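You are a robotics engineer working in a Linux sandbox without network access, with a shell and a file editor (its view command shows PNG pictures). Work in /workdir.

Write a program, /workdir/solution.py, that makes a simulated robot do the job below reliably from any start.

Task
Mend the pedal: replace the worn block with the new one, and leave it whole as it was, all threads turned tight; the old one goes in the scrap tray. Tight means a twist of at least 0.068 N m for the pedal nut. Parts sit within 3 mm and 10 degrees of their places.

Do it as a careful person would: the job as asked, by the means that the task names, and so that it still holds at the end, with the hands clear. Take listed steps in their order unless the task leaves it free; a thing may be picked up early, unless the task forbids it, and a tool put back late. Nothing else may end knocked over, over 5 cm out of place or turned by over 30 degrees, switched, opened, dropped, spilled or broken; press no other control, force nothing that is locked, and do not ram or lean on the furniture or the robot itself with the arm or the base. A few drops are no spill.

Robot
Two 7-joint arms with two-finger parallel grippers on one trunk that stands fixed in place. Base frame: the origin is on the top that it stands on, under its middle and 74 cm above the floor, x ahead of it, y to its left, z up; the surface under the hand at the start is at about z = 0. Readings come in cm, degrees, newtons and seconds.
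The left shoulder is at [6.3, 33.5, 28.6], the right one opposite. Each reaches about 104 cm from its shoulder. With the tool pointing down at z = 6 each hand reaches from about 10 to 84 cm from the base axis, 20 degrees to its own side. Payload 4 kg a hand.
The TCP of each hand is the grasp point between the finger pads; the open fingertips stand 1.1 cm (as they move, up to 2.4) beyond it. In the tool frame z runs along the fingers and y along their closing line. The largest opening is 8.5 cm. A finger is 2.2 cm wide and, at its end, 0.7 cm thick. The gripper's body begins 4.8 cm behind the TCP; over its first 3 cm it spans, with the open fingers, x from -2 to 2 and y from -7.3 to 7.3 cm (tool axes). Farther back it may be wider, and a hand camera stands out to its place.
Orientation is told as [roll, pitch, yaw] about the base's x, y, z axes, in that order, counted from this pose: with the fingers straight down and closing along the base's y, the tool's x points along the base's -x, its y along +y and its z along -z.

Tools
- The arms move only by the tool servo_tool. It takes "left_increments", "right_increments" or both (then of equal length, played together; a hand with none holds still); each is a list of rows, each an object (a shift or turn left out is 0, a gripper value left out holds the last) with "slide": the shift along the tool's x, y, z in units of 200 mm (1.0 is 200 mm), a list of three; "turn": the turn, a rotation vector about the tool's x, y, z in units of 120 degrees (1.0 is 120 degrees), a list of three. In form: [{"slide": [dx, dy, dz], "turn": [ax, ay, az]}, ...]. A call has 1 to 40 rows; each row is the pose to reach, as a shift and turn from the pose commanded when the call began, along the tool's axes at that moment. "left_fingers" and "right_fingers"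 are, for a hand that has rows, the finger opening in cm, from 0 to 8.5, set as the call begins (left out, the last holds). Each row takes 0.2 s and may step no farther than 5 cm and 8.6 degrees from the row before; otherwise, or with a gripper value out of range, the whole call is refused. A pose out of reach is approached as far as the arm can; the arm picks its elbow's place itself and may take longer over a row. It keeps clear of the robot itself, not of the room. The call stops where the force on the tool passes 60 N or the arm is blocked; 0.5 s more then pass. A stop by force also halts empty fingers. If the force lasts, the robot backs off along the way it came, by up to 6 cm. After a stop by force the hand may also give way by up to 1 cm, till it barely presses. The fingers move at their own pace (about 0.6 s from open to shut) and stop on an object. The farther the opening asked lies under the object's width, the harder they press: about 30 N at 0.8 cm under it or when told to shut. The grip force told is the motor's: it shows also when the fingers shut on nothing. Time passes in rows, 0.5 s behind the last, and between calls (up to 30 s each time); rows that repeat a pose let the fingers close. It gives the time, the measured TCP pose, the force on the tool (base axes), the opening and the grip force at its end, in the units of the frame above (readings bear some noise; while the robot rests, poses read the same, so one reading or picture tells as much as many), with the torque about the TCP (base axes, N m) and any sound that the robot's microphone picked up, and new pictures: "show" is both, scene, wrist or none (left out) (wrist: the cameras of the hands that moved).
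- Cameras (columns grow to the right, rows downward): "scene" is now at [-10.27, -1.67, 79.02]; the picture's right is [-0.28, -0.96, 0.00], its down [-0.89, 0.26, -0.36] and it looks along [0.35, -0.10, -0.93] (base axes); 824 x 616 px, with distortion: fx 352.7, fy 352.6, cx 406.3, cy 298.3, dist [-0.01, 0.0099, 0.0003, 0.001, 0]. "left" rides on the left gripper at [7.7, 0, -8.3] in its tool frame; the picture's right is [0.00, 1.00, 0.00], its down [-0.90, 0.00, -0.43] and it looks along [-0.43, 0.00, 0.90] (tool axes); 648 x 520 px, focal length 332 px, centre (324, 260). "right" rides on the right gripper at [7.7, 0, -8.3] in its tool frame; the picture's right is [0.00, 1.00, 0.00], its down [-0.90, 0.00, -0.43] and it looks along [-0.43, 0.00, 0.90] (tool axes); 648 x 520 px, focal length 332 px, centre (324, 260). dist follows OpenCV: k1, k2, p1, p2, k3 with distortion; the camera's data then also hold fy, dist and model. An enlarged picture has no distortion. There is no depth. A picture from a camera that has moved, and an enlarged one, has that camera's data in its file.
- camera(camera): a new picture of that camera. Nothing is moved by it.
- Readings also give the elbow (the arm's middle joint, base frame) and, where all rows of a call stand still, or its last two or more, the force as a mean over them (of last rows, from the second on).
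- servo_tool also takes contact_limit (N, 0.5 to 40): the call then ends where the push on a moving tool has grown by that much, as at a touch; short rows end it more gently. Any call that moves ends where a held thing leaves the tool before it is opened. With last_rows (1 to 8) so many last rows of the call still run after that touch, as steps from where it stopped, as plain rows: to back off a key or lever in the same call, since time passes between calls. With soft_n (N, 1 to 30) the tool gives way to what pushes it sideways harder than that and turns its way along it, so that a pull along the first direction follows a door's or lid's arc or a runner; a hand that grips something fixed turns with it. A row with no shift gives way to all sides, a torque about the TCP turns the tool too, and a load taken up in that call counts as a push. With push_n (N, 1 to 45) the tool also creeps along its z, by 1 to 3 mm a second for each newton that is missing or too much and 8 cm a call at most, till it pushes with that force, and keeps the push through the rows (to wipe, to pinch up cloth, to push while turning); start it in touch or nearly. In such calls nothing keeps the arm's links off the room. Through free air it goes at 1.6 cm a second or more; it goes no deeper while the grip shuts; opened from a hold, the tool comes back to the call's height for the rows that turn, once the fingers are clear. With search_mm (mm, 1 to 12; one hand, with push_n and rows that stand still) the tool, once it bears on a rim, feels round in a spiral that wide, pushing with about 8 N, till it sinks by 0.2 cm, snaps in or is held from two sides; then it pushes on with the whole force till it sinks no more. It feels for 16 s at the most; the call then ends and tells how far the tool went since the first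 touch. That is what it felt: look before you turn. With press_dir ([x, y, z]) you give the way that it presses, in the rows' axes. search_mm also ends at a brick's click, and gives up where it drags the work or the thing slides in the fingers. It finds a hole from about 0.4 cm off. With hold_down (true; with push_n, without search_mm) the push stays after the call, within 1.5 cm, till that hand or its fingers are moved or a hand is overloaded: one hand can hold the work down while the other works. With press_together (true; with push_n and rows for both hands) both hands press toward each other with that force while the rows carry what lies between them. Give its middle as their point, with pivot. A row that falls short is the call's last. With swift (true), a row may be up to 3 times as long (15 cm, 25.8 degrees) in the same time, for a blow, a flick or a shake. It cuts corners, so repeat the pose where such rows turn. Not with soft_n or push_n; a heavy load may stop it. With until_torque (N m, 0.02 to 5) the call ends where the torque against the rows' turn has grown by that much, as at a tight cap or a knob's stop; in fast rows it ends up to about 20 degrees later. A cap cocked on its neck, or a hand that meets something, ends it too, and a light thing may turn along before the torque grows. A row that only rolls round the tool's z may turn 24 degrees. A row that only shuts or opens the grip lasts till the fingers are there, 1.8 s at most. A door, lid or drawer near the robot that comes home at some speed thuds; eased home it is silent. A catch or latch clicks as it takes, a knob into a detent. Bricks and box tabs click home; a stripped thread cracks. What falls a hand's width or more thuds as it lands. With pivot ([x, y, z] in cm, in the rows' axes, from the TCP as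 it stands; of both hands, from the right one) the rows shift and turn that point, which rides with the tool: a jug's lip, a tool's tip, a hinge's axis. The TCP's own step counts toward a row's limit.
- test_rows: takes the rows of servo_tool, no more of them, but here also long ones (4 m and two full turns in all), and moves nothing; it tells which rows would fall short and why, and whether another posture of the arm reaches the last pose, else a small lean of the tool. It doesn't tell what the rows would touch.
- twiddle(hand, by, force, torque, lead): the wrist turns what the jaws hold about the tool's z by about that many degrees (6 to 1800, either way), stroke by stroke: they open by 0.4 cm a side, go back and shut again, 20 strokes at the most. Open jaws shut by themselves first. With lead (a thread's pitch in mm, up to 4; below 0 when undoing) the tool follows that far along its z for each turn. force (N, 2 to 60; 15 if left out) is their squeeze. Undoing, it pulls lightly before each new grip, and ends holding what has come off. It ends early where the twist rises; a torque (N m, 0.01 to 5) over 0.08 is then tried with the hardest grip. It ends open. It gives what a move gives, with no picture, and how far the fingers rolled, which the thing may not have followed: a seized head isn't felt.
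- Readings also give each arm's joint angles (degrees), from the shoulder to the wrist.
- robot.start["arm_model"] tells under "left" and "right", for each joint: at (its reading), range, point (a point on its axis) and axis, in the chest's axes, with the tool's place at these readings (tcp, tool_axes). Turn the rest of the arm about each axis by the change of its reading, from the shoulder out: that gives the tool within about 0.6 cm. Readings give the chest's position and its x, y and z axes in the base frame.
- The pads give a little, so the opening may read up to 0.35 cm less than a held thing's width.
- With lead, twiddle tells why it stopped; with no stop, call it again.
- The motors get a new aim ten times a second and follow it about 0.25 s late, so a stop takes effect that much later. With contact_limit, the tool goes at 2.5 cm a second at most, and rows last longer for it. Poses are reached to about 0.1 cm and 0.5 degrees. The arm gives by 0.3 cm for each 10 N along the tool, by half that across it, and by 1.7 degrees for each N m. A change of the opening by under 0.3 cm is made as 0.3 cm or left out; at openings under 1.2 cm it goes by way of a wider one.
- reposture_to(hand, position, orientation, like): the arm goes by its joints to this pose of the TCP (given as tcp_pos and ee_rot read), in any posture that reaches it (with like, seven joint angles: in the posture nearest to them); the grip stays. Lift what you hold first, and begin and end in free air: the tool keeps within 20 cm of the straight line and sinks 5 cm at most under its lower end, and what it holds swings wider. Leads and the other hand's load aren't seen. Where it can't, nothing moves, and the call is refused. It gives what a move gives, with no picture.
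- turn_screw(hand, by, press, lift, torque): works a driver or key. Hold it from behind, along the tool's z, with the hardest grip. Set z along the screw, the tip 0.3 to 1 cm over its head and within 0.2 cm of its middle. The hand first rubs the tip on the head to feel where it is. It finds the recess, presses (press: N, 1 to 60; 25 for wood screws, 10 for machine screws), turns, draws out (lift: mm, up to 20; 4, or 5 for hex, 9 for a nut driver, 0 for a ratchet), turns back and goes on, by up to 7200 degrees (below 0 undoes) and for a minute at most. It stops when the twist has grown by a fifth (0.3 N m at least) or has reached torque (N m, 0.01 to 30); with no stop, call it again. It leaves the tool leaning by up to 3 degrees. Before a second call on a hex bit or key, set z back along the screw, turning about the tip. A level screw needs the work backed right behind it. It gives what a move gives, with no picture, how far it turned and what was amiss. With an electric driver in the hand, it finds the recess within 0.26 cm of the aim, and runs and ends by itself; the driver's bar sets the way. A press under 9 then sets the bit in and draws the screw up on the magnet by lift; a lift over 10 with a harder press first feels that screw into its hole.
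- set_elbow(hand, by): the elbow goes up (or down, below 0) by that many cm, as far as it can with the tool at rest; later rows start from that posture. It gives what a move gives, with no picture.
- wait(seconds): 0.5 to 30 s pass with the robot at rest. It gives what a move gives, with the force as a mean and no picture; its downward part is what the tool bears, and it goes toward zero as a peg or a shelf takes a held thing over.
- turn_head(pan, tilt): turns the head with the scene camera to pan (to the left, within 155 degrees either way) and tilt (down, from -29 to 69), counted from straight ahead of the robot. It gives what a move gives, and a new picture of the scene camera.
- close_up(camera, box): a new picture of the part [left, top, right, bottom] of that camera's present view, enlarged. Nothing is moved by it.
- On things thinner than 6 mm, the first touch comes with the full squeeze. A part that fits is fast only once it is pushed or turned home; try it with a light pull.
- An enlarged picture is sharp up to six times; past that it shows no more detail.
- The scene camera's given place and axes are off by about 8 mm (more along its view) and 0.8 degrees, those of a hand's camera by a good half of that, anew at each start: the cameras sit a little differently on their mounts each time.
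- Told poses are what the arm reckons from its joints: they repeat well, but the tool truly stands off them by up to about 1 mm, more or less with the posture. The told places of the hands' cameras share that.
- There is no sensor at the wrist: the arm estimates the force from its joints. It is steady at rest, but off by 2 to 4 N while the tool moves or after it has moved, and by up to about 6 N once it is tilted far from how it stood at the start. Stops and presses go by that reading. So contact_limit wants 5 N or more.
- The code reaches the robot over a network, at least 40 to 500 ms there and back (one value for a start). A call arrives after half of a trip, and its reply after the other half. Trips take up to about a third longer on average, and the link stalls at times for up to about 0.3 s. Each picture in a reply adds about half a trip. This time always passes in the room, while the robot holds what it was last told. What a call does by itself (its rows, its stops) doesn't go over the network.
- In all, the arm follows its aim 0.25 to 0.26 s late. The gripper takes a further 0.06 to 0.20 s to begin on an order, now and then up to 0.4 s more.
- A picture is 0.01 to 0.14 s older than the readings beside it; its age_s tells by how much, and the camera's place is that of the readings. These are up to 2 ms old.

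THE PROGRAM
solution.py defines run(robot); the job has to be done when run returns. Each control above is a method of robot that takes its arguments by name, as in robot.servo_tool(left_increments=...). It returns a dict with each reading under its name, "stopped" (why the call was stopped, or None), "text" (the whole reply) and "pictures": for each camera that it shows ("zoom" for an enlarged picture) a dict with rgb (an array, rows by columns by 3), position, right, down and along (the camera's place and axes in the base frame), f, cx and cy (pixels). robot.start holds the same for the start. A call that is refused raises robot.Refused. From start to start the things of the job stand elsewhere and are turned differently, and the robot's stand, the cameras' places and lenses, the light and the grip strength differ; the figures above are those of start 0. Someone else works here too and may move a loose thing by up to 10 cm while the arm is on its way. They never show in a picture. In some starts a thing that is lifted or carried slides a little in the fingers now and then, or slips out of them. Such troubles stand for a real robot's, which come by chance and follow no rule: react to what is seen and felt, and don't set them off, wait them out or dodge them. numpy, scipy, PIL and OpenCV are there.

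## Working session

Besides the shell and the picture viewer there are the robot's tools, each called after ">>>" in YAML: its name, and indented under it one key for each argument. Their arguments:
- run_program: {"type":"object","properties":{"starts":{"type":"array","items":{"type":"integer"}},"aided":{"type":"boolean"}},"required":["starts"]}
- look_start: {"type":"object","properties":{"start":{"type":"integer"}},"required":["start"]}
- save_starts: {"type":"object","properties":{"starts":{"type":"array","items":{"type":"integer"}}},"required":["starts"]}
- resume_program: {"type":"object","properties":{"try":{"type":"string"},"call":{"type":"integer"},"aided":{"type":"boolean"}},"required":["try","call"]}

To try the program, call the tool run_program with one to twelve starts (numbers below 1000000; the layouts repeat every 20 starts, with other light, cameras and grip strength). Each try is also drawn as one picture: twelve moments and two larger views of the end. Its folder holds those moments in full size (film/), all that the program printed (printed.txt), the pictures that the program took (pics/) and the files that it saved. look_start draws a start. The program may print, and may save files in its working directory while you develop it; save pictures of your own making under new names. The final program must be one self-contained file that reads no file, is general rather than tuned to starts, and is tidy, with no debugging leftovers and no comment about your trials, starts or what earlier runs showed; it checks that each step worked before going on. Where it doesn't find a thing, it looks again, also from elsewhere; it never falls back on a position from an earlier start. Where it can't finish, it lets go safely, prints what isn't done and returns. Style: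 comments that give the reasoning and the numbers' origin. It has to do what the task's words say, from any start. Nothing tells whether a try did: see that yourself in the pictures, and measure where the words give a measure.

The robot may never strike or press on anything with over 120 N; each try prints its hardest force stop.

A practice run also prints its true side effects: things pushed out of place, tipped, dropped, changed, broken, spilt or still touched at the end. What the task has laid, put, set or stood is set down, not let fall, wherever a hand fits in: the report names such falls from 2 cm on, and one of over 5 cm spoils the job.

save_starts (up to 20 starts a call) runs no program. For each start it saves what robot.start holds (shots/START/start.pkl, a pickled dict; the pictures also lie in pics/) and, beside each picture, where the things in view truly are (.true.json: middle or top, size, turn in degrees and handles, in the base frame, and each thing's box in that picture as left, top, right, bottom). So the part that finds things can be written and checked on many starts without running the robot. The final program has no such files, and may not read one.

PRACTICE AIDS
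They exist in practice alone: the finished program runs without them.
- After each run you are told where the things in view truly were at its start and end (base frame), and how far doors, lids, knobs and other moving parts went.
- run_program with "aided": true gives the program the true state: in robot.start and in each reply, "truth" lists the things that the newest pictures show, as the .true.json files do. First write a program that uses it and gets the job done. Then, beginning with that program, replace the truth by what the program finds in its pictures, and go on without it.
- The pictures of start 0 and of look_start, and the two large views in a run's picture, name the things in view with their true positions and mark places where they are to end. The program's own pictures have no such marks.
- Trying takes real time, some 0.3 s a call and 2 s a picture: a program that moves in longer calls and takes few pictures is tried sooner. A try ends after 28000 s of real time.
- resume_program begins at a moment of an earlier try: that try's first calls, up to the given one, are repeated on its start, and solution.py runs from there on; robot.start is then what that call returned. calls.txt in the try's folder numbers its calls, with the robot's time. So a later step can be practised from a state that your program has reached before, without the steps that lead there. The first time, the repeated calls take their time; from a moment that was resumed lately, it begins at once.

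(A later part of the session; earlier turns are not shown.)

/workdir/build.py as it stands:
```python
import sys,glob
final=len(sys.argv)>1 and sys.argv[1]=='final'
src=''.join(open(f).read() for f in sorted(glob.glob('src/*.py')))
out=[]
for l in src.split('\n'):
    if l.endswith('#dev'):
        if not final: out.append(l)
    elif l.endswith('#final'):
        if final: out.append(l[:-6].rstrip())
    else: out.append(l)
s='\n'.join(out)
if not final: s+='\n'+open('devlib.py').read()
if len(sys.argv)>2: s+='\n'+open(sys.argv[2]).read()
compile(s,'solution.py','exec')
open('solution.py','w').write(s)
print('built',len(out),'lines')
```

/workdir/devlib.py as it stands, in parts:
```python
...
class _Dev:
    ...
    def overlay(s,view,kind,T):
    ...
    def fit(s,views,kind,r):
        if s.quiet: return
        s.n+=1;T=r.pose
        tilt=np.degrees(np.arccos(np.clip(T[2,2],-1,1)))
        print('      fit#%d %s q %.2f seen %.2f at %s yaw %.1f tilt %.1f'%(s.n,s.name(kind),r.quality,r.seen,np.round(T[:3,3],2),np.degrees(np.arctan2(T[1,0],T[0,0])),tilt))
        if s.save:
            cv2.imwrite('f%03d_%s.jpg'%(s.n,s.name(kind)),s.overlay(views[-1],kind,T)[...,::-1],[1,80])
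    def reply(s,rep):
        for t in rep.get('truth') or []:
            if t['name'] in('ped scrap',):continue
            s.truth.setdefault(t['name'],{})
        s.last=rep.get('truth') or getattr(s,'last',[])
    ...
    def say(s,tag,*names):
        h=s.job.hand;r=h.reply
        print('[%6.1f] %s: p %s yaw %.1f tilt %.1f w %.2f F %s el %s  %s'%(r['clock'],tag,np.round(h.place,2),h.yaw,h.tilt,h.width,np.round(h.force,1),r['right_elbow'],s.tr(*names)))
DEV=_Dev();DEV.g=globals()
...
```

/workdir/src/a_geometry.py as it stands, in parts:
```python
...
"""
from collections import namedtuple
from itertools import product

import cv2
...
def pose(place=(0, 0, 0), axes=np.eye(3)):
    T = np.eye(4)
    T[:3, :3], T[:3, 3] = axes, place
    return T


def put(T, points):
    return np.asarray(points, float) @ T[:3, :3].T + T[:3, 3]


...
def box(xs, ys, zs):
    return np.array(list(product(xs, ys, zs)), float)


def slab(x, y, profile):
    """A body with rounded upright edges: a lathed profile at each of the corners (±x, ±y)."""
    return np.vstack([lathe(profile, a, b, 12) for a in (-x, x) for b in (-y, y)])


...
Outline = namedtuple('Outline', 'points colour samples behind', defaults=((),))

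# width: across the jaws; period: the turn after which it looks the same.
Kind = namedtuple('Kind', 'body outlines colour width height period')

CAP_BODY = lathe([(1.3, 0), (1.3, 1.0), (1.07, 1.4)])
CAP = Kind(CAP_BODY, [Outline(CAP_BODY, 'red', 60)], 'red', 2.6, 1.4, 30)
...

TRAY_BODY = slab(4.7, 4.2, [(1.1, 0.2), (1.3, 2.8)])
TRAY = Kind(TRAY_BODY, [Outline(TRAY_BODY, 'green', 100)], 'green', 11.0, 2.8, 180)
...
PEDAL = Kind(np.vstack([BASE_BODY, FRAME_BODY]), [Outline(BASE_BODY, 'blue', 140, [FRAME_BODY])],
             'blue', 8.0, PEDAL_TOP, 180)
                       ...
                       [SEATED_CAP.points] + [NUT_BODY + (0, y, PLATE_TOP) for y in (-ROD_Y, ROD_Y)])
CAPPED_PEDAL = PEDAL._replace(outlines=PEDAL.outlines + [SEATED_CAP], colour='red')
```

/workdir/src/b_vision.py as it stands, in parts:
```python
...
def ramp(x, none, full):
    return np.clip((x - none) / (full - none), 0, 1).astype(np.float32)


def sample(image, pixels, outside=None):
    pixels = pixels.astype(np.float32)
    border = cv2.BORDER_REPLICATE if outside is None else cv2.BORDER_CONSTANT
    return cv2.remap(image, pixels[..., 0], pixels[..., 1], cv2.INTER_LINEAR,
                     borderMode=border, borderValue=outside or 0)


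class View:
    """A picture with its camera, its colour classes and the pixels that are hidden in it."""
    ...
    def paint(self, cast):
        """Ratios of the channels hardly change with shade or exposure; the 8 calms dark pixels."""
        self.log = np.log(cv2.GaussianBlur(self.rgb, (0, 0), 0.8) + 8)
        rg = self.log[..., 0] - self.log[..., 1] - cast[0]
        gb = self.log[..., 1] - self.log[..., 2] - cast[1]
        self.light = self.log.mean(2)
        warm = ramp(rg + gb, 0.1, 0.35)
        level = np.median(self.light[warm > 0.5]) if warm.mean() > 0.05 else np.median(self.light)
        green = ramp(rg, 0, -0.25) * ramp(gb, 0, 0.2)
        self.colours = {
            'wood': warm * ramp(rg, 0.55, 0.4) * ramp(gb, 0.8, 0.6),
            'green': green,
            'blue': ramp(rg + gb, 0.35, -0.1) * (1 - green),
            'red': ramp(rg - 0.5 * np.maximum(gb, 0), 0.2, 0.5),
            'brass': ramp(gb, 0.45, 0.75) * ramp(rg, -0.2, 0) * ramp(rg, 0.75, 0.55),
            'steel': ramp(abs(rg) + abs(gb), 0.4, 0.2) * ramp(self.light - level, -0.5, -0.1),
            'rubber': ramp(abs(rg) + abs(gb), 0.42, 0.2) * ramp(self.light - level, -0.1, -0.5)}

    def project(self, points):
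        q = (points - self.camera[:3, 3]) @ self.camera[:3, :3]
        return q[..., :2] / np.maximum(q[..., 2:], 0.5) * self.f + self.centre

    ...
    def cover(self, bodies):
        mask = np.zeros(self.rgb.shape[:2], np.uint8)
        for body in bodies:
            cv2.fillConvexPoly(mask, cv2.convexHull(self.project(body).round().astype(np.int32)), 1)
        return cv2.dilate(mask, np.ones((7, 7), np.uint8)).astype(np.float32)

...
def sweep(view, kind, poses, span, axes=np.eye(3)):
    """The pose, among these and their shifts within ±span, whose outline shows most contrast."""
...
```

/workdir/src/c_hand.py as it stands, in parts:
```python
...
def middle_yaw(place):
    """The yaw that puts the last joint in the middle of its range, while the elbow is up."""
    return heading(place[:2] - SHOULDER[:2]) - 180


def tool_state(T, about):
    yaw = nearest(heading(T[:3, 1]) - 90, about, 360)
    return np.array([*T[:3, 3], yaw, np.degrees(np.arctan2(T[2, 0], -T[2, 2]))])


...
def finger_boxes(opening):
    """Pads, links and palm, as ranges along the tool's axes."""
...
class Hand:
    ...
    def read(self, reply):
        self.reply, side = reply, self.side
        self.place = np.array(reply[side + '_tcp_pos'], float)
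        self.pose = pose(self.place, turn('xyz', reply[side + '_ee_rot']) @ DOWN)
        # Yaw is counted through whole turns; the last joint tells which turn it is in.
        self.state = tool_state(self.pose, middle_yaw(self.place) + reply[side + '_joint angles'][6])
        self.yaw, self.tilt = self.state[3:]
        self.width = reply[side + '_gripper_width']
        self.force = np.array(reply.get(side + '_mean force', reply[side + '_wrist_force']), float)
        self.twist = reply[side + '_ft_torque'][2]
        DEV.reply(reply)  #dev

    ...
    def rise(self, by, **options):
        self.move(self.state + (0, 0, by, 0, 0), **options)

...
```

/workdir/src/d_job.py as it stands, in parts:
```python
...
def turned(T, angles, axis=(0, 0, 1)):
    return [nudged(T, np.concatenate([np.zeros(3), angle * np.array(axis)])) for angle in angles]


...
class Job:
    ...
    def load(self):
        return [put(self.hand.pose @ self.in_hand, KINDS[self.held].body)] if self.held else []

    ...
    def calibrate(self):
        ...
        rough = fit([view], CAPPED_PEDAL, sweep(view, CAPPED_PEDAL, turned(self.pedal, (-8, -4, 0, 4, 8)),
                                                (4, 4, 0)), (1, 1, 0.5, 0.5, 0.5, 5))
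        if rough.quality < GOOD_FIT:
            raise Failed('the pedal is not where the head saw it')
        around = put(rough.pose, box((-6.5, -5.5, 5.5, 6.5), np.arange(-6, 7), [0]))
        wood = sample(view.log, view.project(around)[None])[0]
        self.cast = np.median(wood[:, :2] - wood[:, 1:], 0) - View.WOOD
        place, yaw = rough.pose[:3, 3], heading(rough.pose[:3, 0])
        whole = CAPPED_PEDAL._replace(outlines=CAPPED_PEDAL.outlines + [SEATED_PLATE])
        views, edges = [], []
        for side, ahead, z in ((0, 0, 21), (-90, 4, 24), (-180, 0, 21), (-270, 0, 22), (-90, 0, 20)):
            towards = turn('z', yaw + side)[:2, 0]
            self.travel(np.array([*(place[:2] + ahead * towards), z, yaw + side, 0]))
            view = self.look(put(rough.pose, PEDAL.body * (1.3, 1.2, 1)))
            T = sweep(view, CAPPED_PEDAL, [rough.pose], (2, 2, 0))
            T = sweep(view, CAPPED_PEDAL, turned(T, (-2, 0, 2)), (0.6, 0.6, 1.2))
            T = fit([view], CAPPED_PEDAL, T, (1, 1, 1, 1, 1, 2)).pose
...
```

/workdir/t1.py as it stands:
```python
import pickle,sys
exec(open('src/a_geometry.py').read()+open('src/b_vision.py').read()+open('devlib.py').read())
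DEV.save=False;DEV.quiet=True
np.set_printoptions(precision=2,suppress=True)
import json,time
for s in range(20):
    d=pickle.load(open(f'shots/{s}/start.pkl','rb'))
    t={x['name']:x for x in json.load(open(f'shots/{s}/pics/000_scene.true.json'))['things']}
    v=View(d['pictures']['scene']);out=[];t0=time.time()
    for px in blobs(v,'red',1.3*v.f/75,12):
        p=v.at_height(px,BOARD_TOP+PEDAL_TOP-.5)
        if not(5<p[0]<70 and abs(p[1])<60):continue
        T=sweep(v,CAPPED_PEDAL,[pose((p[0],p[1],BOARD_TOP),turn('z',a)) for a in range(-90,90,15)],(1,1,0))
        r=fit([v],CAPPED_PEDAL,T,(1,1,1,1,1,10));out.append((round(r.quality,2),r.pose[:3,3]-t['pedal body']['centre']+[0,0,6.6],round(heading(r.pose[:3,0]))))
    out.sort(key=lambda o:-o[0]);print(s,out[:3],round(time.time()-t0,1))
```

```bash
cd /workdir; sed -n 270,352p src/d_job.py
```

```text
        hang = max([tip(0)] + [self.hand.place[2] - body[:, 2].min() for body in self.load()])
        return self.pedal[2, 3] + PEDAL_TOP + 2 + hang

    def travel(self, goal, fingers=None):
        """Up, across and down.  Far out, where the arm cannot reach that high, it flies lower."""
        hand = self.hand
        across = np.linspace(hand.state, goal, int(np.linalg.norm(goal[:2] - hand.place[:2]) / 8) + 2)
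        for state in across:
            floor = min(state[2], self.cruise_height() - 5)
            state[2] = max(state[2], self.cruise_height())
            while state[2] > floor and not in_reach(state * (1, 1, 1, 0, 1) + (0, 0, 0, middle_yaw(state), 0)):
                state[2] -= 0.5
        path = [hand.state]
        for state in [*across, goal]:
            if np.abs(state - path[-1]).max() > 0.2:
                path.append(state)
        hand.move(*path[1:-1], goal, fingers=fingers)
        hand.raise_elbow()

    def touch(self, goal, expected, limit=TOUCH):
        """Goes down till something is felt.  A stop well over the expected height may be the
        force estimate's noise, so it counts only if it comes again at the same height."""
        hand, last = self.hand, np.inf
        while hand.feel(goal, limit=limit):
            if hand.place[2] < expected + 0.1 or last - hand.place[2] < 0.06:
                return True
            last = hand.place[2]
            DEV.say('early stop, expected %.2f' % expected)  #dev
            hand.rise(0.4)
        return False

    def best_grasp(self, name, T, height, opening):
        """The state with the TCP that high over a part's foot that leaves the hand most room."""
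        kind, points = KINDS[name], self.obstacles(but=name)
        options = []
        for yaw in heading(T[:3, 0]) + np.arange(-540, 360, kind.period):
            state = np.array([*T[:2, 3], T[2, 3] + height, yaw, 0])
            if in_reach(state) and in_reach(state + (0, 0, 4, 0, 0)):
                room = clearance(state, opening, points)
                options.append((min(room, 2.5) - abs(yaw - middle_yaw(state)) / 300, room, state))
        _, room, state = max(options, key=lambda option: option[0], default=(0, 0, None))
        return room, state

    def close_on(self, name, T):
        """Shuts the fingers on a part that stands at T; tells whether they hold it."""
        kind, hand = KINDS[name], self.hand
        hand.grip(max(kind.width - 1.2, 0))
        DEV.say('closed on ' + name)  #dev
        if not -0.35 < hand.width - kind.width < 0.25:
            return False
        self.held, self.in_hand = name, np.linalg.inv(hand.pose) @ T
        self.in_hand[1, 3] = 0                  # the jaws have centred it, and squared it
        self.in_hand[:3, :3] = DOWN
        self.lying.pop(name, None)
        return True

    def release(self):
        """Opens, and notes where the part was left."""
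        name, T = self.held, self.hand.pose @ self.in_hand
        self.held = None
        self.hand.grip(NUT_OPENING if KINDS[name] is NUT else KINDS[name].width + 1)
        return pose(T[:3, 3], turn('z', heading(T[:3, 0])))

    def state_for(self, place, yaw):
        """The state that has the held part upright at this place, with this yaw of its own."""
        wanted = pose(place, turn('z', yaw)) @ np.linalg.inv(self.in_hand)
        state = tool_state(wanted, yaw)
        state[:3] += place - put(tool_pose(state), self.in_hand[:3, 3])
        return state

    # ------------------------------------------------------------------- picking up, setting down

    def pick_up(self, name):
        kind, hand = KINDS[name], self.hand
        opening = kind.width + 1.6
        # How far over a part's foot the fingertips grip: the thin parts need all their height,
        # the cap must stand out to be pressed home, and a block is held by its top 2 cm.
        lift = {CAP.colour: 0.4, BLOCK.colour: kind.height - 2}.get(kind.colour, 0)
        height = lift + tip(kind.width)
        for _ in range(5):
            if name not in self.lying:
                self.search(name)
            room, state = self.best_grasp(name, self.lying[name], height, opening)
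```

```bash
cd /workdir; ls runs | tail -8; ls runs/019_start0; cat runs/019_start0/printed.txt | cut -c1-220 | tail -40; tail -20 runs/019_start6/printed.txt | cut -c1-400
```

```text
017_start6
017_start7
018_start4
018_start6
019_start0
019_start2
019_start4
019_start6
bare1.png
calls.txt
f001_CAPPED_PEDAL.jpg
f002_CAPPED_PEDAL.jpg
f003_CAPPED_PEDAL.jpg
f004_CAPPED_PEDAL.jpg
f005_CAPPED_PEDAL.jpg
f006_CAPPED_PEDAL.jpg
f007_CAPPED_PEDAL.jpg
f008_kind.jpg
f009_CAPPED_PEDAL.jpg
f010_kind.jpg
f011_CAPPED_PEDAL.jpg
f012_kind.jpg
f013_CAPPED_PEDAL.jpg
f014_kind.jpg
f015_CAPPED_PEDAL.jpg
f016_kind.jpg
f017_TRAY.jpg
f018_BLOCK.jpg
f019_PEDAL.jpg
film
film.png
k001_f006.pkl
k002_f007.pkl
k003_f009.pkl
k004_f011.pkl
k005_f013.pkl
k006_f015.pkl
k007_f017.pkl
k008_f019.pkl
k009_f020.pkl
pics
printed.txt
solution.py
      fit#6 CAPPED_PEDAL q 1.00 seen 0.77 at [23.32  7.86  0.92] yaw -0.8 tilt 0.2
      fit#7 CAPPED_PEDAL q 0.87 seen 0.65 at [23.32  7.8   1.36] yaw -0.5 tilt 0.3
      fit#8 kind q 0.85 seen 0.73 at [23.32  7.8   1.38] yaw -0.5 tilt 0.2
      fit#9 CAPPED_PEDAL q 0.99 seen 0.81 at [23.36  8.18  1.27] yaw -0.7 tilt 0.4
      fit#10 kind q 0.94 seen 0.87 at [23.36  8.17  1.38] yaw -0.6 tilt 0.3
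      fit#11 CAPPED_PEDAL q 0.98 seen 0.65 at [23.66  8.18  1.36] yaw -0.6 tilt 0.3
      fit#12 kind q 0.93 seen 0.73 at [23.66  8.18  1.38] yaw -0.6 tilt 0.2
      fit#13 CAPPED_PEDAL q 0.99 seen 0.89 at [23.69  7.83  1.26] yaw -0.5 tilt 0.4
      fit#14 kind q 0.95 seen 0.92 at [23.69  7.82  1.32] yaw -0.5 tilt 0.3
      fit#15 CAPPED_PEDAL q 0.92 seen 0.88 at [23.33  7.88  1.27] yaw -0.6 tilt 0.7
      fit#16 kind q 0.91 seen 0.92 at [23.33  7.88  1.29] yaw -0.6 tilt 0.8
   cal [ 0.18  0.13  0.    0.    0.    0.79  0.18 -0.17  0.46 -0.24  0.11 -0.5 ] median miss 0.37 cast [-0.06 -0.07]
   paler -1.488657
[  31.1] touched cap, error 0.02: p [23.51  7.96 17.32] yaw -91.0 tilt 0.0 w 0.00 F [-0.7 -0.8  2.3] el [13.2, -15.7, 66.29]  
      fit#17 TRAY q 0.66 seen 1.00 at [23.   -8.34  0.89] yaw 0.1 tilt 0.0
      fit#18 BLOCK q 1.00 seen 1.00 at [31.15  9.42  0.92] yaw 12.2 tilt 0.0
   spot for cap [ 18.5  19.    3.3 -60.    0. ] room 2.1 bare 3.8
      fit#19 PEDAL q 0.90 seen 0.83 at [23.52  7.72  0.92] yaw -0.1 tilt 0.0
      pedal truth pedal body [23.5, 8.0, 7.5] y-90 t0
[  44.7] closed on cap: p [23.5   7.71 16.32] yaw -90.2 tilt 0.5 w 2.60 F [0.1 1.  1.4] el [13.8, -15.7, 66.1]  
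   HEARD ['heard: pop']
[  47.2] lifted cap: p [23.48  7.72 18.51] yaw -90.2 tilt 0.5 w 2.60 F [-0.2  0.8  0.8] el [13.3, -16.79, 66.7]  pedal cap [23.5, 8.0, 16.4] y-90 t0 | pedal body [23.5, 8.0, 7.5] y-90 t0
Traceback (most recent call last):
  File "solution.py", line 1129, in run
    job.do()
    ~~~~~~^^
  File "solution.py", line 1102, in do
    self.take_off('cap', 0, PLATE_TOP, PLATE_TOP + 0.4)
    ~~~~~~~~~~~~~^^^^^^^^^^^^^^^^^^^^^^^^^^^^^^^^^^^^^^
  File "solution.py", line 963, in take_off
    self.see_held()
    ~~~~~~~~~~~~~^^
  File "solution.py", line 688, in see_held
    spin = 10 if kind in (PLATE, NUT) else 0.5
                 ^^^^^^^^^^^^^^^^^^^^
ValueError: operands could not be broadcast together with shapes (148,3) (108,3) 
['right hand out of reach, approached as far as the arm can: row 2 (row 2: joint 1 at its end (1 is at the shoulder); short by 2.3 cm and 0.0 degrees)', "right joints allow a turn about the tool's z of: [270.0, -90.0]"]
Not done: the arm did not get where it was sent.
Traceback (most recent call last):
  File "solution.py", line 1129, in run
    job.do()
    ~~~~~~^^
  File "solution.py", line 1097, in do
    self.calibrate()
    ~~~~~~~~~~~~~~^^
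  File "solution.py", line 606, in calibrate
    self.travel(np.array([*(place[:2] + ahead * towards), z, yaw + side, 0]))
    ~~~~~~~~~~~^^^^^^^^^^^^^^^^^^^^^^^^^^^^^^^^^^^^^^^^^^^^^^^^^^^^^^^^^^^^^^
  File "solution.py", line 769, in travel
    hand.move(*path[1:-1], goal, fingers=fingers)
    ~~~~~~~~~^^^^^^^^^^^^^^^^^^^^^^^^^^^^^^^^^^^^
  File "solution.py", line 447, in move
    raise Failed('the arm did not get where it was sent')
<run_path>.Failed: the arm did not get where it was sent

rubber block [18.5, 1.3, 9.4] y-90 t0 | new block [23.3, 18.4, 4.7] y-88 t0 | end plate [18.5, -2.0, 13.3] y-90 t0 | pedal nut [18.5, 1.3, 14.0] y-90 t0 | pedal nut [18.5, -5.3, 14.0] y-90 t0 | pedal cap [18.5, -2.0, 14.2] y-90 t0 | worn block [18.5, -5.3, 9.4] y-90 t0 | pedal body [18.5, -2.0, 7.5] y-90 t0 | pedal leaflet [39.9, 5.6, 13.3] y-91 t0 | pedal board [18.0, -2.0, 0.8] y-90 t0 | scrap t
```

View /workdir/runs/019_start0/f019_PEDAL.jpg

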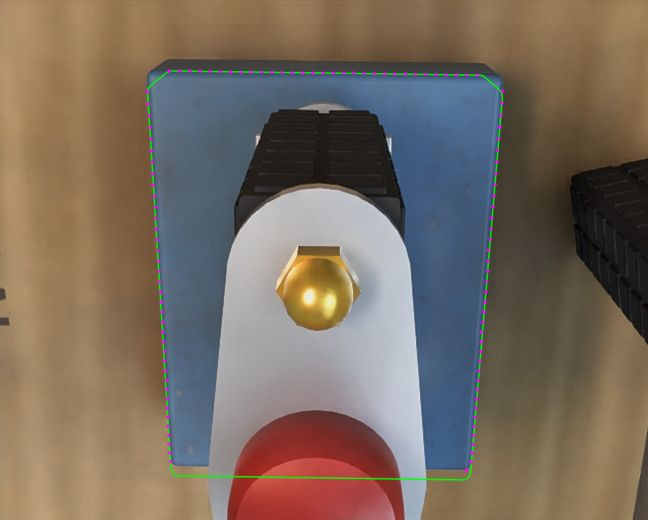

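View /workdir/runs/019_start0/f017_TRAY.jpg

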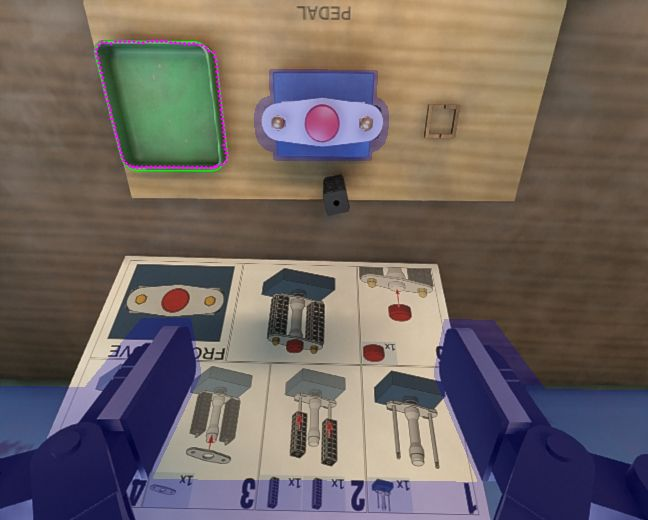

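View /workdir/runs/019_start0/bare1.png

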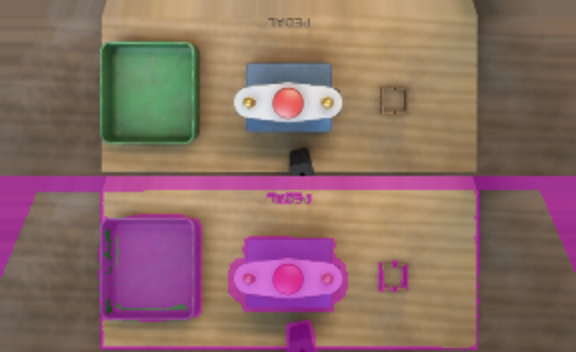

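```bash
cd /workdir; cat > /tmp/a.py <<'E'
import pickle,numpy as np
for s in range(20):
    d=pickle.load(open(f'shots/{s}/start.pkl','rb'))
    print(s,d['right_joint angles'],d['right_tcp_pos'],d['right_elbow'],'| L',d['left_tcp_pos'])
m=d['arm_model']['right']
print(m)
E
python3 /tmp/a.py; cat runs/019_start6/calls.txt | cut -c1-200
```

```text
0 [33.9, 9.8, -4.6, 78.9, 0.8, 91.3, 141.5] [36.42, -9.41, 39.84] [12.2, -29.49, 70.1] | L [49.14, 38.94, 36.99]
1 [39.9, 17.8, -4.9, 84.5, 1.5, 77.8, 135.2] [37.5, -3.08, 31.07] [16.18, -25.19, 68.71] | L [40.49, 47.86, 41.11]
2 [-5.2, 19.5, -41.8, 88.7, 13.1, 77.0, 142.2] [43.18, -15.54, 30.44] [19.51, -34.9, 68.42] | L [44.01, 13.32, 32.17]
3 [26.7, 24.2, -13.3, 63.8, 5.5, 92.7, 141.3] [45.65, -5.71, 37.58] [21.5, -25.81, 66.99] | L [49.38, 38.6, 32.22]
4 [33.2, 15.4, -10.7, 86.2, 2.9, 78.7, 135.9] [37.22, -5.44, 32.08] [15.6, -27.4, 69.2] | L [37.56, 26.51, 35.75]
5 [26.7, 12.1, -15.7, 82.5, 3.3, 85.8, 137.7] [36.76, -8.01, 36.52] [14.01, -29.6, 69.81] | L [39.35, 23.79, 32.55]
6 [119.9, -30.5, 72.7, 97.6, 29.0, 91.9, 131.3] [37.61, -26.56, 35.61] [17.3, -50.5, 65.2] | L [54.25, 2.89, 33.76]
7 [47.3, 20.2, 1.5, 67.9, -0.5, 92.0, 134.1] [37.62, 0.36, 38.18] [16.2, -22.7, 68.11] | L [41.61, 58.85, 31.18]
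8 [-9.8, 18.7, -45.3, 90.5, 13.6, 76.4, 142.9] [42.75, -16.93, 30.4] [18.81, -35.9, 68.59] | L [34.93, 13.91, 40.89]
9 [17.6, 9.6, -22.9, 84.4, 3.8, 86.9, 139.7] [36.03, -10.72, 37.4] [12.6, -31.5, 70.1] | L [46.43, 28.34, 35.15]
10 [38.0, 15.2, -5.3, 80.2, 1.4, 84.6, 136.7] [37.35, -4.71, 35.31] [15.0, -26.6, 69.19] | L [48.29, 40.02, 33.95]
11 [35.5, 16.1, -8.7, 85.6, 2.5, 78.5, 135.7] [37.34, -4.71, 31.83] [15.8, -26.69, 69.0] | L [32.56, 18.77, 37.5]
12 [37.7, 16.3, -6.6, 82.3, 1.9, 81.5, 135.6] [37.41, -4.02, 33.35] [15.61, -26.19, 69.0] | L [40.57, 36.16, 38.69]
13 [29.4, 13.1, -12.9, 86.7, 2.9, 80.5, 137.5] [36.9, -7.39, 33.49] [14.52, -28.9, 69.61] | L [38.6, 24.97, 36.69]
14 [45.9, 20.3, -0.3, 76.9, 0.2, 82.8, 133.8] [37.7, 0.05, 33.14] [16.6, -22.88, 68.0] | L [38.95, 38.0, 35.37]
15 [-24.1, 18.3, -62.5, 82.4, 16.1, 88.9, 142.5] [41.76, -19.32, 37.34] [17.2, -39.02, 68.7] | L [34.97, 13.91, 40.79]
16 [122.0, -30.7, 72.4, 94.3, 29.2, 94.9, 130.9] [37.94, -25.99, 37.24] [18.02, -50.2, 65.1] | L [45.36, 7.67, 31.6]
17 [13.2, 8.4, -26.2, 85.6, 3.7, 86.9, 140.7] [35.73, -11.81, 37.61] [11.91, -32.2, 70.18] | L [42.21, 18.15, 35.98]
18 [48.6, 21.9, 1.3, 71.3, -0.5, 86.8, 132.7] [37.57, 2.01, 34.92] [16.8, -21.6, 67.6] | L [41.45, 47.03, 32.03]
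19 [6.2, 19.1, -31.0, 79.2, 9.7, 84.4, 143.3] [44.09, -12.91, 34.48] [19.5, -32.19, 68.4] | L [48.2, 25.13, 33.57]
{'at': [6.24, 19.14, -30.95, 79.2, 9.68, 84.37, 143.31], 'range': [[-175.0, 175.0], [-126.0, 126.0], [-175.0, 175.0], [2.0, 145.0], [-175.0, 175.0], [-117.0, 117.0], [-175.0, 175.0]], 'point': [[6.0, -33.0, -12.83], [6.06, -33.53, 0.0], [12.98, -33.42, 19.88], [19.47, -32.16, 39.86], [35.72, -19.24, 37.9], [44.16, -12.92, 36.85], [44.12, -12.9, 20.1]], 'axis': [[0.0, 0.0, 1.0], [-0.1086, 0.9941, 0.0], [-0.3259, -0.0356, -0.9447], [-0.5761, 0.7998, 0.1686], [-0.7973, -0.5953, 0.0992], [-0.5982, 0.8014, 0.0012], [0.0016, -0.0003, 1.0]], 'slides': [False, False, False, False, False, False, False], 'tcp': [44.1, -12.9, 5.9], 'tool_axes': [[-1.0, -0.0009, 0.0016], [-0.0009, 1.0, 0.0004], [-0.0016, 0.0003, -1.0]]}
1 1.8 s servo_tool
2 4.2 s servo_tool
3 4.2 s camera
4 5.4 s servo_tool
5 5.5 s camera
```

```bash
cd /workdir; python3 - <<'E'
import re
p='src/a_geometry.py';s=open(p).read()
s=s.replace("from collections import namedtuple\n","from collections import namedtuple\nfrom dataclasses import dataclass, replace\n")
s=s.replace("""# width: across the jaws; period: the turn after which it looks the same.
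Kind = namedtuple('Kind', 'body outlines colour width height period')

""","""
@dataclass(eq=False)
class Kind:
    body: np.ndarray
    outlines: list
    colour: str         # what gives it away in a whole picture
    width: float        # across the jaws
    height: float
    period: int         # the turn after which it looks the same


""")
s=s.replace("CAPPED_PEDAL = PEDAL._replace(outlines=","CAPPED_PEDAL = replace(PEDAL, outlines=")
open(p,'w').write(s)
p='src/d_job.py';s=open(p).read()
s=s.replace("CAPPED_PEDAL._replace(outlines=","replace(CAPPED_PEDAL, outlines=")
open(p,'w').write(s)
E
cat > off.py <<'E'
import pickle,sys,glob,json,time
exec(''.join(open(f).read() for f in ('src/a_geometry.py','src/b_vision.py','src/c_hand.py','src/d_job.py','devlib.py')).replace("DEV.reply(reply)","pass"))
DEV.save=False;DEV.quiet=True
np.set_printoptions(precision=2,suppress=True,linewidth=200)
def load(f):
    d=pickle.load(open(f,'rb'));pic=dict(d['pic'],rgb=cv2.imdecode(d['jpg'],1))
    v=View(pic,d['mount'],d['cast'])
    v.hidden=v.cover([put(d['tool'],box(*r)) for r in finger_boxes(d['w'])])
    d['T']={t['name']:t for t in d['truth'] if 'centre' in t}
    return v,d
def show(v,kind,T,f='v/o.png'): cv2.imwrite(f,DEV.overlay(v,kind,T)[...,::-1])
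E
cat > /tmp/a.py <<'E'
exec(open('off.py').read())
for f in sorted(glob.glob('runs/019_start*/k007*')):
    v,d=load(f);t=d['T']['scrap tray'];print(f,t)
    res=[]
    for a in (4.1,4.2,4.3,4.4,4.5,4.6,4.7):
      for b in (4.0,4.1,4.2,4.3,4.4):
        for r in (1.1,1.3,1.5):
          B=slab(a+1.3-r,b+1.3-r,[(r-.2,0.2),(r,2.8)]);K=Kind(B,[Outline(B,'green',100)],'green',11,2.8,180)
          q=fit([v],K,pose((*t['centre'][:2],.9)),(1,1,.05,0,0,10));res.append((round(q.quality,2),a,b,r,q.pose[:3,3]))
    res.sort(key=lambda r:-r[0]);print(res[:4])
E
python3 /tmp/a.py
```

```text
runs/019_start0/k007_f017.pkl {'name': 'scrap tray', 'centre': [23.0, -8.5, 2.3], 'size': [11.0, 12.0, 2.8], 'yaw': -90.0, 'tilt': 0, 'foot_top_z': [0.9, 3.7]}
[(np.float64(0.93), 4.4, 4.1, 1.1, array([22.84, -8.33,  0.92])), (np.float64(0.93), 4.5, 4.1, 1.1, array([22.87, -8.34,  0.9 ])), (np.float64(0.92), 4.4, 4.2, 1.1, array([22.85, -8.33,  0.9 ])), (np.float64(0.92), 4.4, 4.2, 1.3, array([22.83, -8.34,  0.9 ]))]
runs/019_start2/k007_f016.pkl {'name': 'scrap tray', 'centre': [28.0, -13.5, 2.3], 'size': [11.0, 12.0, 2.8], 'yaw': -90.0, 'tilt': 0, 'foot_top_z': [0.9, 3.7]}
[(np.float64(0.9), 4.5, 4.1, 1.3, array([ 27.74, -13.43,   0.89])), (np.float64(0.89), 4.5, 4.1, 1.1, array([ 27.74, -13.41,   0.89])), (np.float64(0.88), 4.5, 4.1, 1.5, array([ 27.73, -13.42,   0.9 ])), (np.float64(0.86), 4.4, 4.1, 1.1, array([ 27.76, -13.4 ,   0.91]))]
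runs/019_start4/k007_f016.pkl {'name': 'scrap tray', 'centre': [23.0, -8.5, 2.3], 'size': [11.0, 12.0, 2.8], 'yaw': -90.0, 'tilt': 0, 'foot_top_z': [0.9, 3.7]}
[(np.float64(0.86), 4.5, 4.1, 1.1, array([23.05, -8.52,  0.9 ])), (np.float64(0.86), 4.6, 4.0, 1.1, array([23.07, -8.58,  0.89])), (np.float64(0.85), 4.6, 4.1, 1.1, array([23.08, -8.53,  0.88])), (np.float64(0.85), 4.6, 4.1, 1.3, array([23.06, -8.53,  0.88]))]
```

```bash
cd /workdir; sed -i 's/TRAY_BODY = slab(4.7, 4.2, \[(1.1, 0.2), (1.3, 2.8)\])/TRAY_BODY = slab(4.7, 4.3, [(0.9, 0.2), (1.1, 2.8)])/' src/a_geometry.py
cat > /tmp/a.py <<'E'
exec(open('off.py').read())
ims=[]
for f in sorted(glob.glob('runs/019_start*/k008*')):
    v,d=load(f);print(f,d['pedal'][:3,3],d['cast'])
    # profile across the near edge
    P=put(d['pedal'],np.array([(2.5,5,z) for z in np.linspace(-0.6,2.6,9)]+[(2.5,y,2.8) for y in (4.9,4.7,4.4)]))
    px=v.project(P);L=sample(v.log,px[None])[0];print(np.round(L[:,0]-L[:,2]-d['cast'].sum(),2),np.round(L.mean(1),1))
    ims.append(DEV.overlay(v,PEDAL,d['pedal']))
cv2.imwrite('v/o.png',np.hstack(ims)[...,::-1])
E
python3 /tmp/a.py
```

```text
runs/019_start0/k008_f019.pkl [23.5   7.99  0.92] [-0.06 -0.07]
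[ 0.64  0.57  0.41  0.25  0.2   0.17  0.14  0.04 -0.23 -0.42 -0.41 -0.44] [4.4 4.4 4.2 4.2 4.2 4.2 4.3 4.3 4.3 4.7 4.9 4.8]
runs/019_start2/k008_f017.pkl [28.4   2.96  0.87] [-0.01 -0.  ]
[ 0.09  0.07  0.05  0.02 -0.01 -0.03 -0.03  0.01  0.08 -0.05 -0.24 -0.23] [5.3 5.2 5.2 5.1 5.  4.9 4.8 4.7 4.6 4.6 4.7 4.7]
runs/019_start4/k008_f017.pkl [23.47  7.96  0.92] [-0.    0.01]
[ 0.1   0.08  0.07  0.05  0.04  0.03  0.04  0.08  0.16  0.04 -0.17 -0.18] [5.  5.  5.  4.9 4.9 4.8 4.7 4.6 4.5 4.5 4.6 4.6]
```

View /workdir/v/o.png

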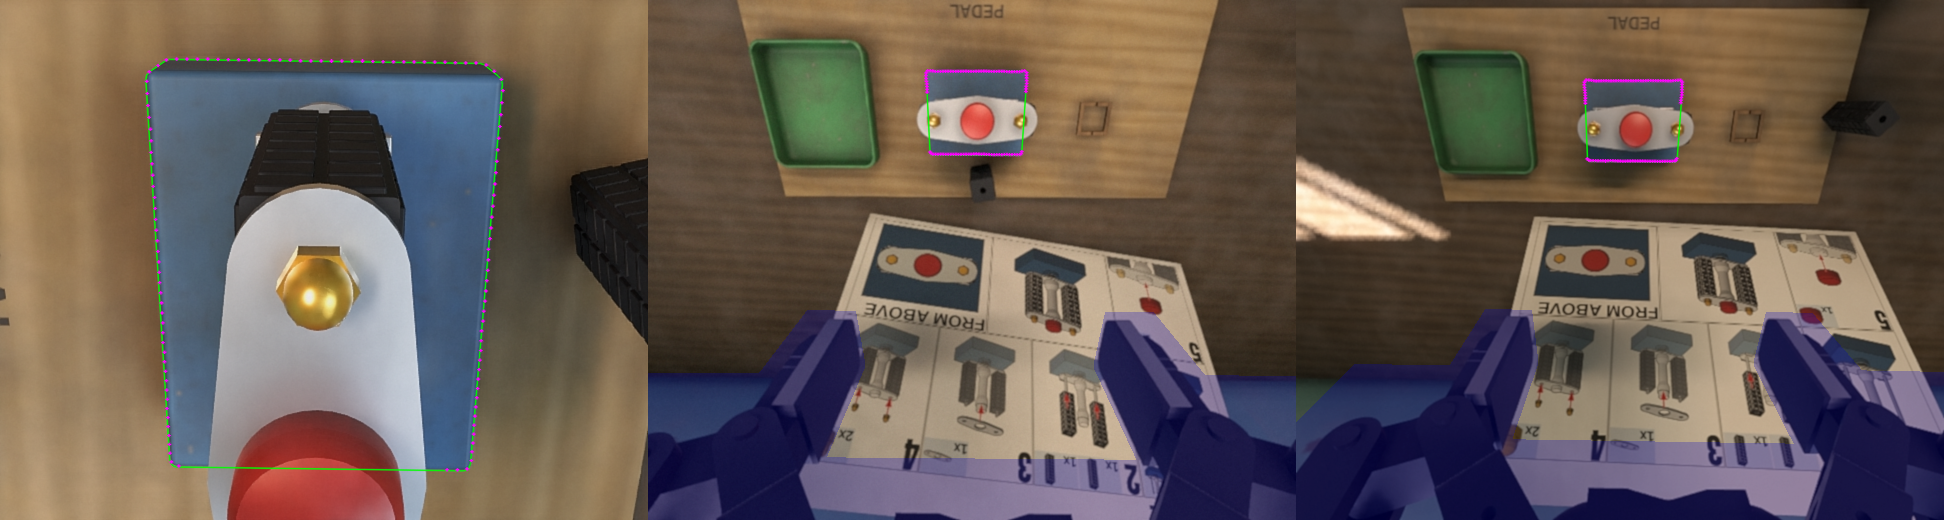

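```bash
cd /workdir; python3 - <<'E'
p='src/b_vision.py';s=open(p).read()
s=s.replace("""            'blue': ramp(rg + gb, 0.35, -0.1) * (1 - green),""","""            'blue': ramp(rg + gb, 0.55, 0.2) * (1 - green),     # its sides mirror the wood a little""")
open(p,'w').write(s)
p='src/c_hand.py';s=open(p).read()
s=s.replace("""        self.state = tool_state(self.pose, middle_yaw(self.place) + reply[side + '_joint angles'][6])
""","""        self.joints = reply[side + '_joint angles']
        self.state = tool_state(self.pose, middle_yaw(self.place) + self.joints[6])
""")
s+='''
    def untangle(self):
        """Turns the shoulder to face the hand; with its back to it, the first joint runs out."""
        bearing = middle_yaw(self.place) + 180
        if abs(self.joints[0] - bearing) > 80:
            # On its way the hand may sink by 5 cm; from 42 cm it still clears the leaflet.
            self.rise(max(42 - self.place[2], 0.5))
            like = [bearing, 15, 0, 80, 0, 85, np.clip(self.yaw - middle_yaw(self.place), -170, 170)]
            self.read(self.robot.reposture_to(hand=self.side, position=self.place.tolist(),
                                              orientation=self.reply[self.side + '_ee_rot'],
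                                              like=[float(angle) for angle in like]))
            DEV.say('untangled %s' % self.joints)  #dev
'''
open(p,'w').write(s)
p='src/d_job.py';s=open(p).read()
s=s.replace("""        hand = self.hand
        across = np.linspace(""","""        hand = self.hand
        hand.untangle()
        across = np.linspace(""")
open(p,'w').write(s)
E
python3 t1.py | cut -c1-150
cat > /tmp/a.py <<'E'
exec(open('off.py').read())
for f in sorted(glob.glob('runs/019_start*/k*')):
    v,d=load(f)
    if f.split('/')[-1][:4] in('k001','k002','k003','k004','k005','k006'):continue
    T=sweep(v,PEDAL,turned(d['pedal'],.6*np.arange(-4,5)),(.6,.6,0));r=fit([v],PEDAL,T,(1,1,0,0,0,5));print(f,r.pose[:3,3]-d['pedal'][:3,3],round(r.quality,2),round(r.seen,2))
E
python3 /tmp/a.py; python3 build.py
```

```text
0 [(np.float64(0.95), array([ 0.04, -0.33, -0.39]), 1), (np.float64(0.51), array([ 13.72, -17.05,   1.1 ]), -11), (np.float64(0.38), array([15.64,  7.
1 [(np.float64(0.85), array([ 0.82, -0.66, -0.38]), 0), (np.float64(0.46), array([21.79,  8.92, -0.42]), -8), (np.float64(0.45), array([ 12.4 , -13.56
2 [(np.float64(0.96), array([ 0.34, -0.29, -0.27]), 0), (np.float64(0.5), array([10.85, -5.41, -0.35]), 26), (np.float64(0.43), array([20.88, 16.52, -
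3 [(np.float64(0.89), array([ 1.27, -0.57, -0.64]), -1), (np.float64(0.52), array([20.82,  7.38, -0.54]), -1), (np.float64(0.47), array([ 13.71, -15.1
4 [(np.float64(0.82), array([ 1.03,  0.56, -0.78]), 0), (np.float64(0.52), array([ 9.96, -4.  ,  0.29]), 17), (np.float64(0.45), array([17.31, 19.38, 
5 [(np.float64(0.94), array([-0.13, -0.96, -0.35]), 0), (np.float64(0.53), array([17.61,  7.69, -0.39]), 3), (np.float64(0.5), array([ 12.27, -14.92, 
6 [(np.float64(0.96), array([-0.72, -0.33, -0.34]), 0), (np.float64(0.47), array([ 9.38, -4.62, -0.3 ]), 34), (np.float64(0.34), array([ 9.98, 19.94, 
7 [(np.float64(0.73), array([ 0.75, -0.63, -1.09]), 0), (np.float64(0.47), array([ 10.63, -21.97,   0.44]), 16), (np.float64(0.45), array([17.59, -7.8
8 [(np.float64(0.98), array([ 0.93, -0.74,  0.08]), 1), (np.float64(0.61), array([18.49, 16.39, -0.28]), -4), (np.float64(0.51), array([17.65,  7.5 , 
9 [(np.float64(0.9), array([-1.61, -0.15, -0.49]), 0), (np.float64(0.5), array([  9.1 , -12.69,   0.14]), -22), (np.float64(0.48), array([17.51, -0.24
10 [(np.float64(0.96), array([-0.1 ,  0.87,  0.11]), 0), (np.float64(0.58), array([ 13.33, -17.83,  -0.7 ]), -7), (np.float64(0.49), array([13.69,  7.
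11 [(np.float64(0.98), array([0.89, 1.48, 0.53]), 0), (np.float64(0.59), array([22.27,  7.63,  0.08]), 5), (np.float64(0.46), array([ 17.48, -15.74,  
12 [(np.float64(0.86), array([-1.68,  0.15,  0.16]), 0), (np.float64(0.61), array([17.32,  2.46, -0.36]), 8), (np.float64(0.42), array([ 13.52, -20.08
13 [(np.float64(0.86), array([ 1.45, -0.66, -0.1 ]), 1), (np.float64(0.55), array([18.57,  5.82, -0.61]), 0), (np.float64(0.48), array([17.96, -3.31, 
14 [(np.float64(0.91), array([-0.19, -0.03, -0.4 ]), 0), (np.float64(0.59), array([ 12.8 , -15.78,   0.15]), 0), (np.float64(0.49), array([22.22,  6.7
15 [(np.float64(1.0), array([-0.09, -0.92,  0.18]), 0), (np.float64(0.46), array([17.33,  6.46, -0.11]), 0), (np.float64(0.45), array([11.17, 16.74,  
16 [(np.float64(0.85), array([ 1.05,  0.27, -0.05]), -1), (np.float64(0.6), array([20.07,  7.68, -0.43]), -1), (np.float64(0.47), array([ 13.07, -14.1
17 [(np.float64(0.89), array([0.07, 0.47, 0.13]), 0), (np.float64(0.6), array([21.48,  2.79, -0.35]), 0), (np.float64(0.44), array([21.34, -6.38,  0.0
18 [(np.float64(0.84), array([ 1.66,  0.07, -0.02]), 1), (np.float64(0.52), array([21.52,  6.94, -0.29]), -5), (np.float64(0.42), array([20.65, -1.53,
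19 [(np.float64(0.93), array([-1.12, -0.42,  0.28]), 0), (np.float64(0.46), array([13.64, 12.27, -0.13]), 1), (np.float64(0.39), array([  7.74, -11.15
runs/019_start0/k007_f017.pkl [-0.02  0.03  0.  ] 0.99 0.67
runs/019_start0/k008_f019.pkl [0.02 0.02 0.  ] 1.0 0.83
runs/019_start0/k009_f020.pkl [-0.02  0.27  0.  ] 0.5 0.07
runs/019_start2/k007_f016.pkl [-0.08 -0.02  0.  ] 1.0 0.68
runs/019_start2/k008_f017.pkl [-0.04  0.    0.  ] 1.0 0.67
runs/019_start2/k009_f019.pkl [-0.03  0.03  0.  ] 1.0 0.83
runs/019_start2/k010_f020.pkl [-0.02 -0.03  0.  ] 0.7 0.1
runs/019_start4/k007_f016.pkl [-0.01 -0.04  0.  ] 1.0 0.69
runs/019_start4/k008_f017.pkl [-0.02 -0.03  0.  ] 1.0 0.69
runs/019_start4/k009_f019.pkl [0.01 0.02 0.  ] 1.0 0.7
runs/019_start4/k010_f020.pkl [-0.05  0.02  0.  ] 0.55 0.08
built 1157 lines
```

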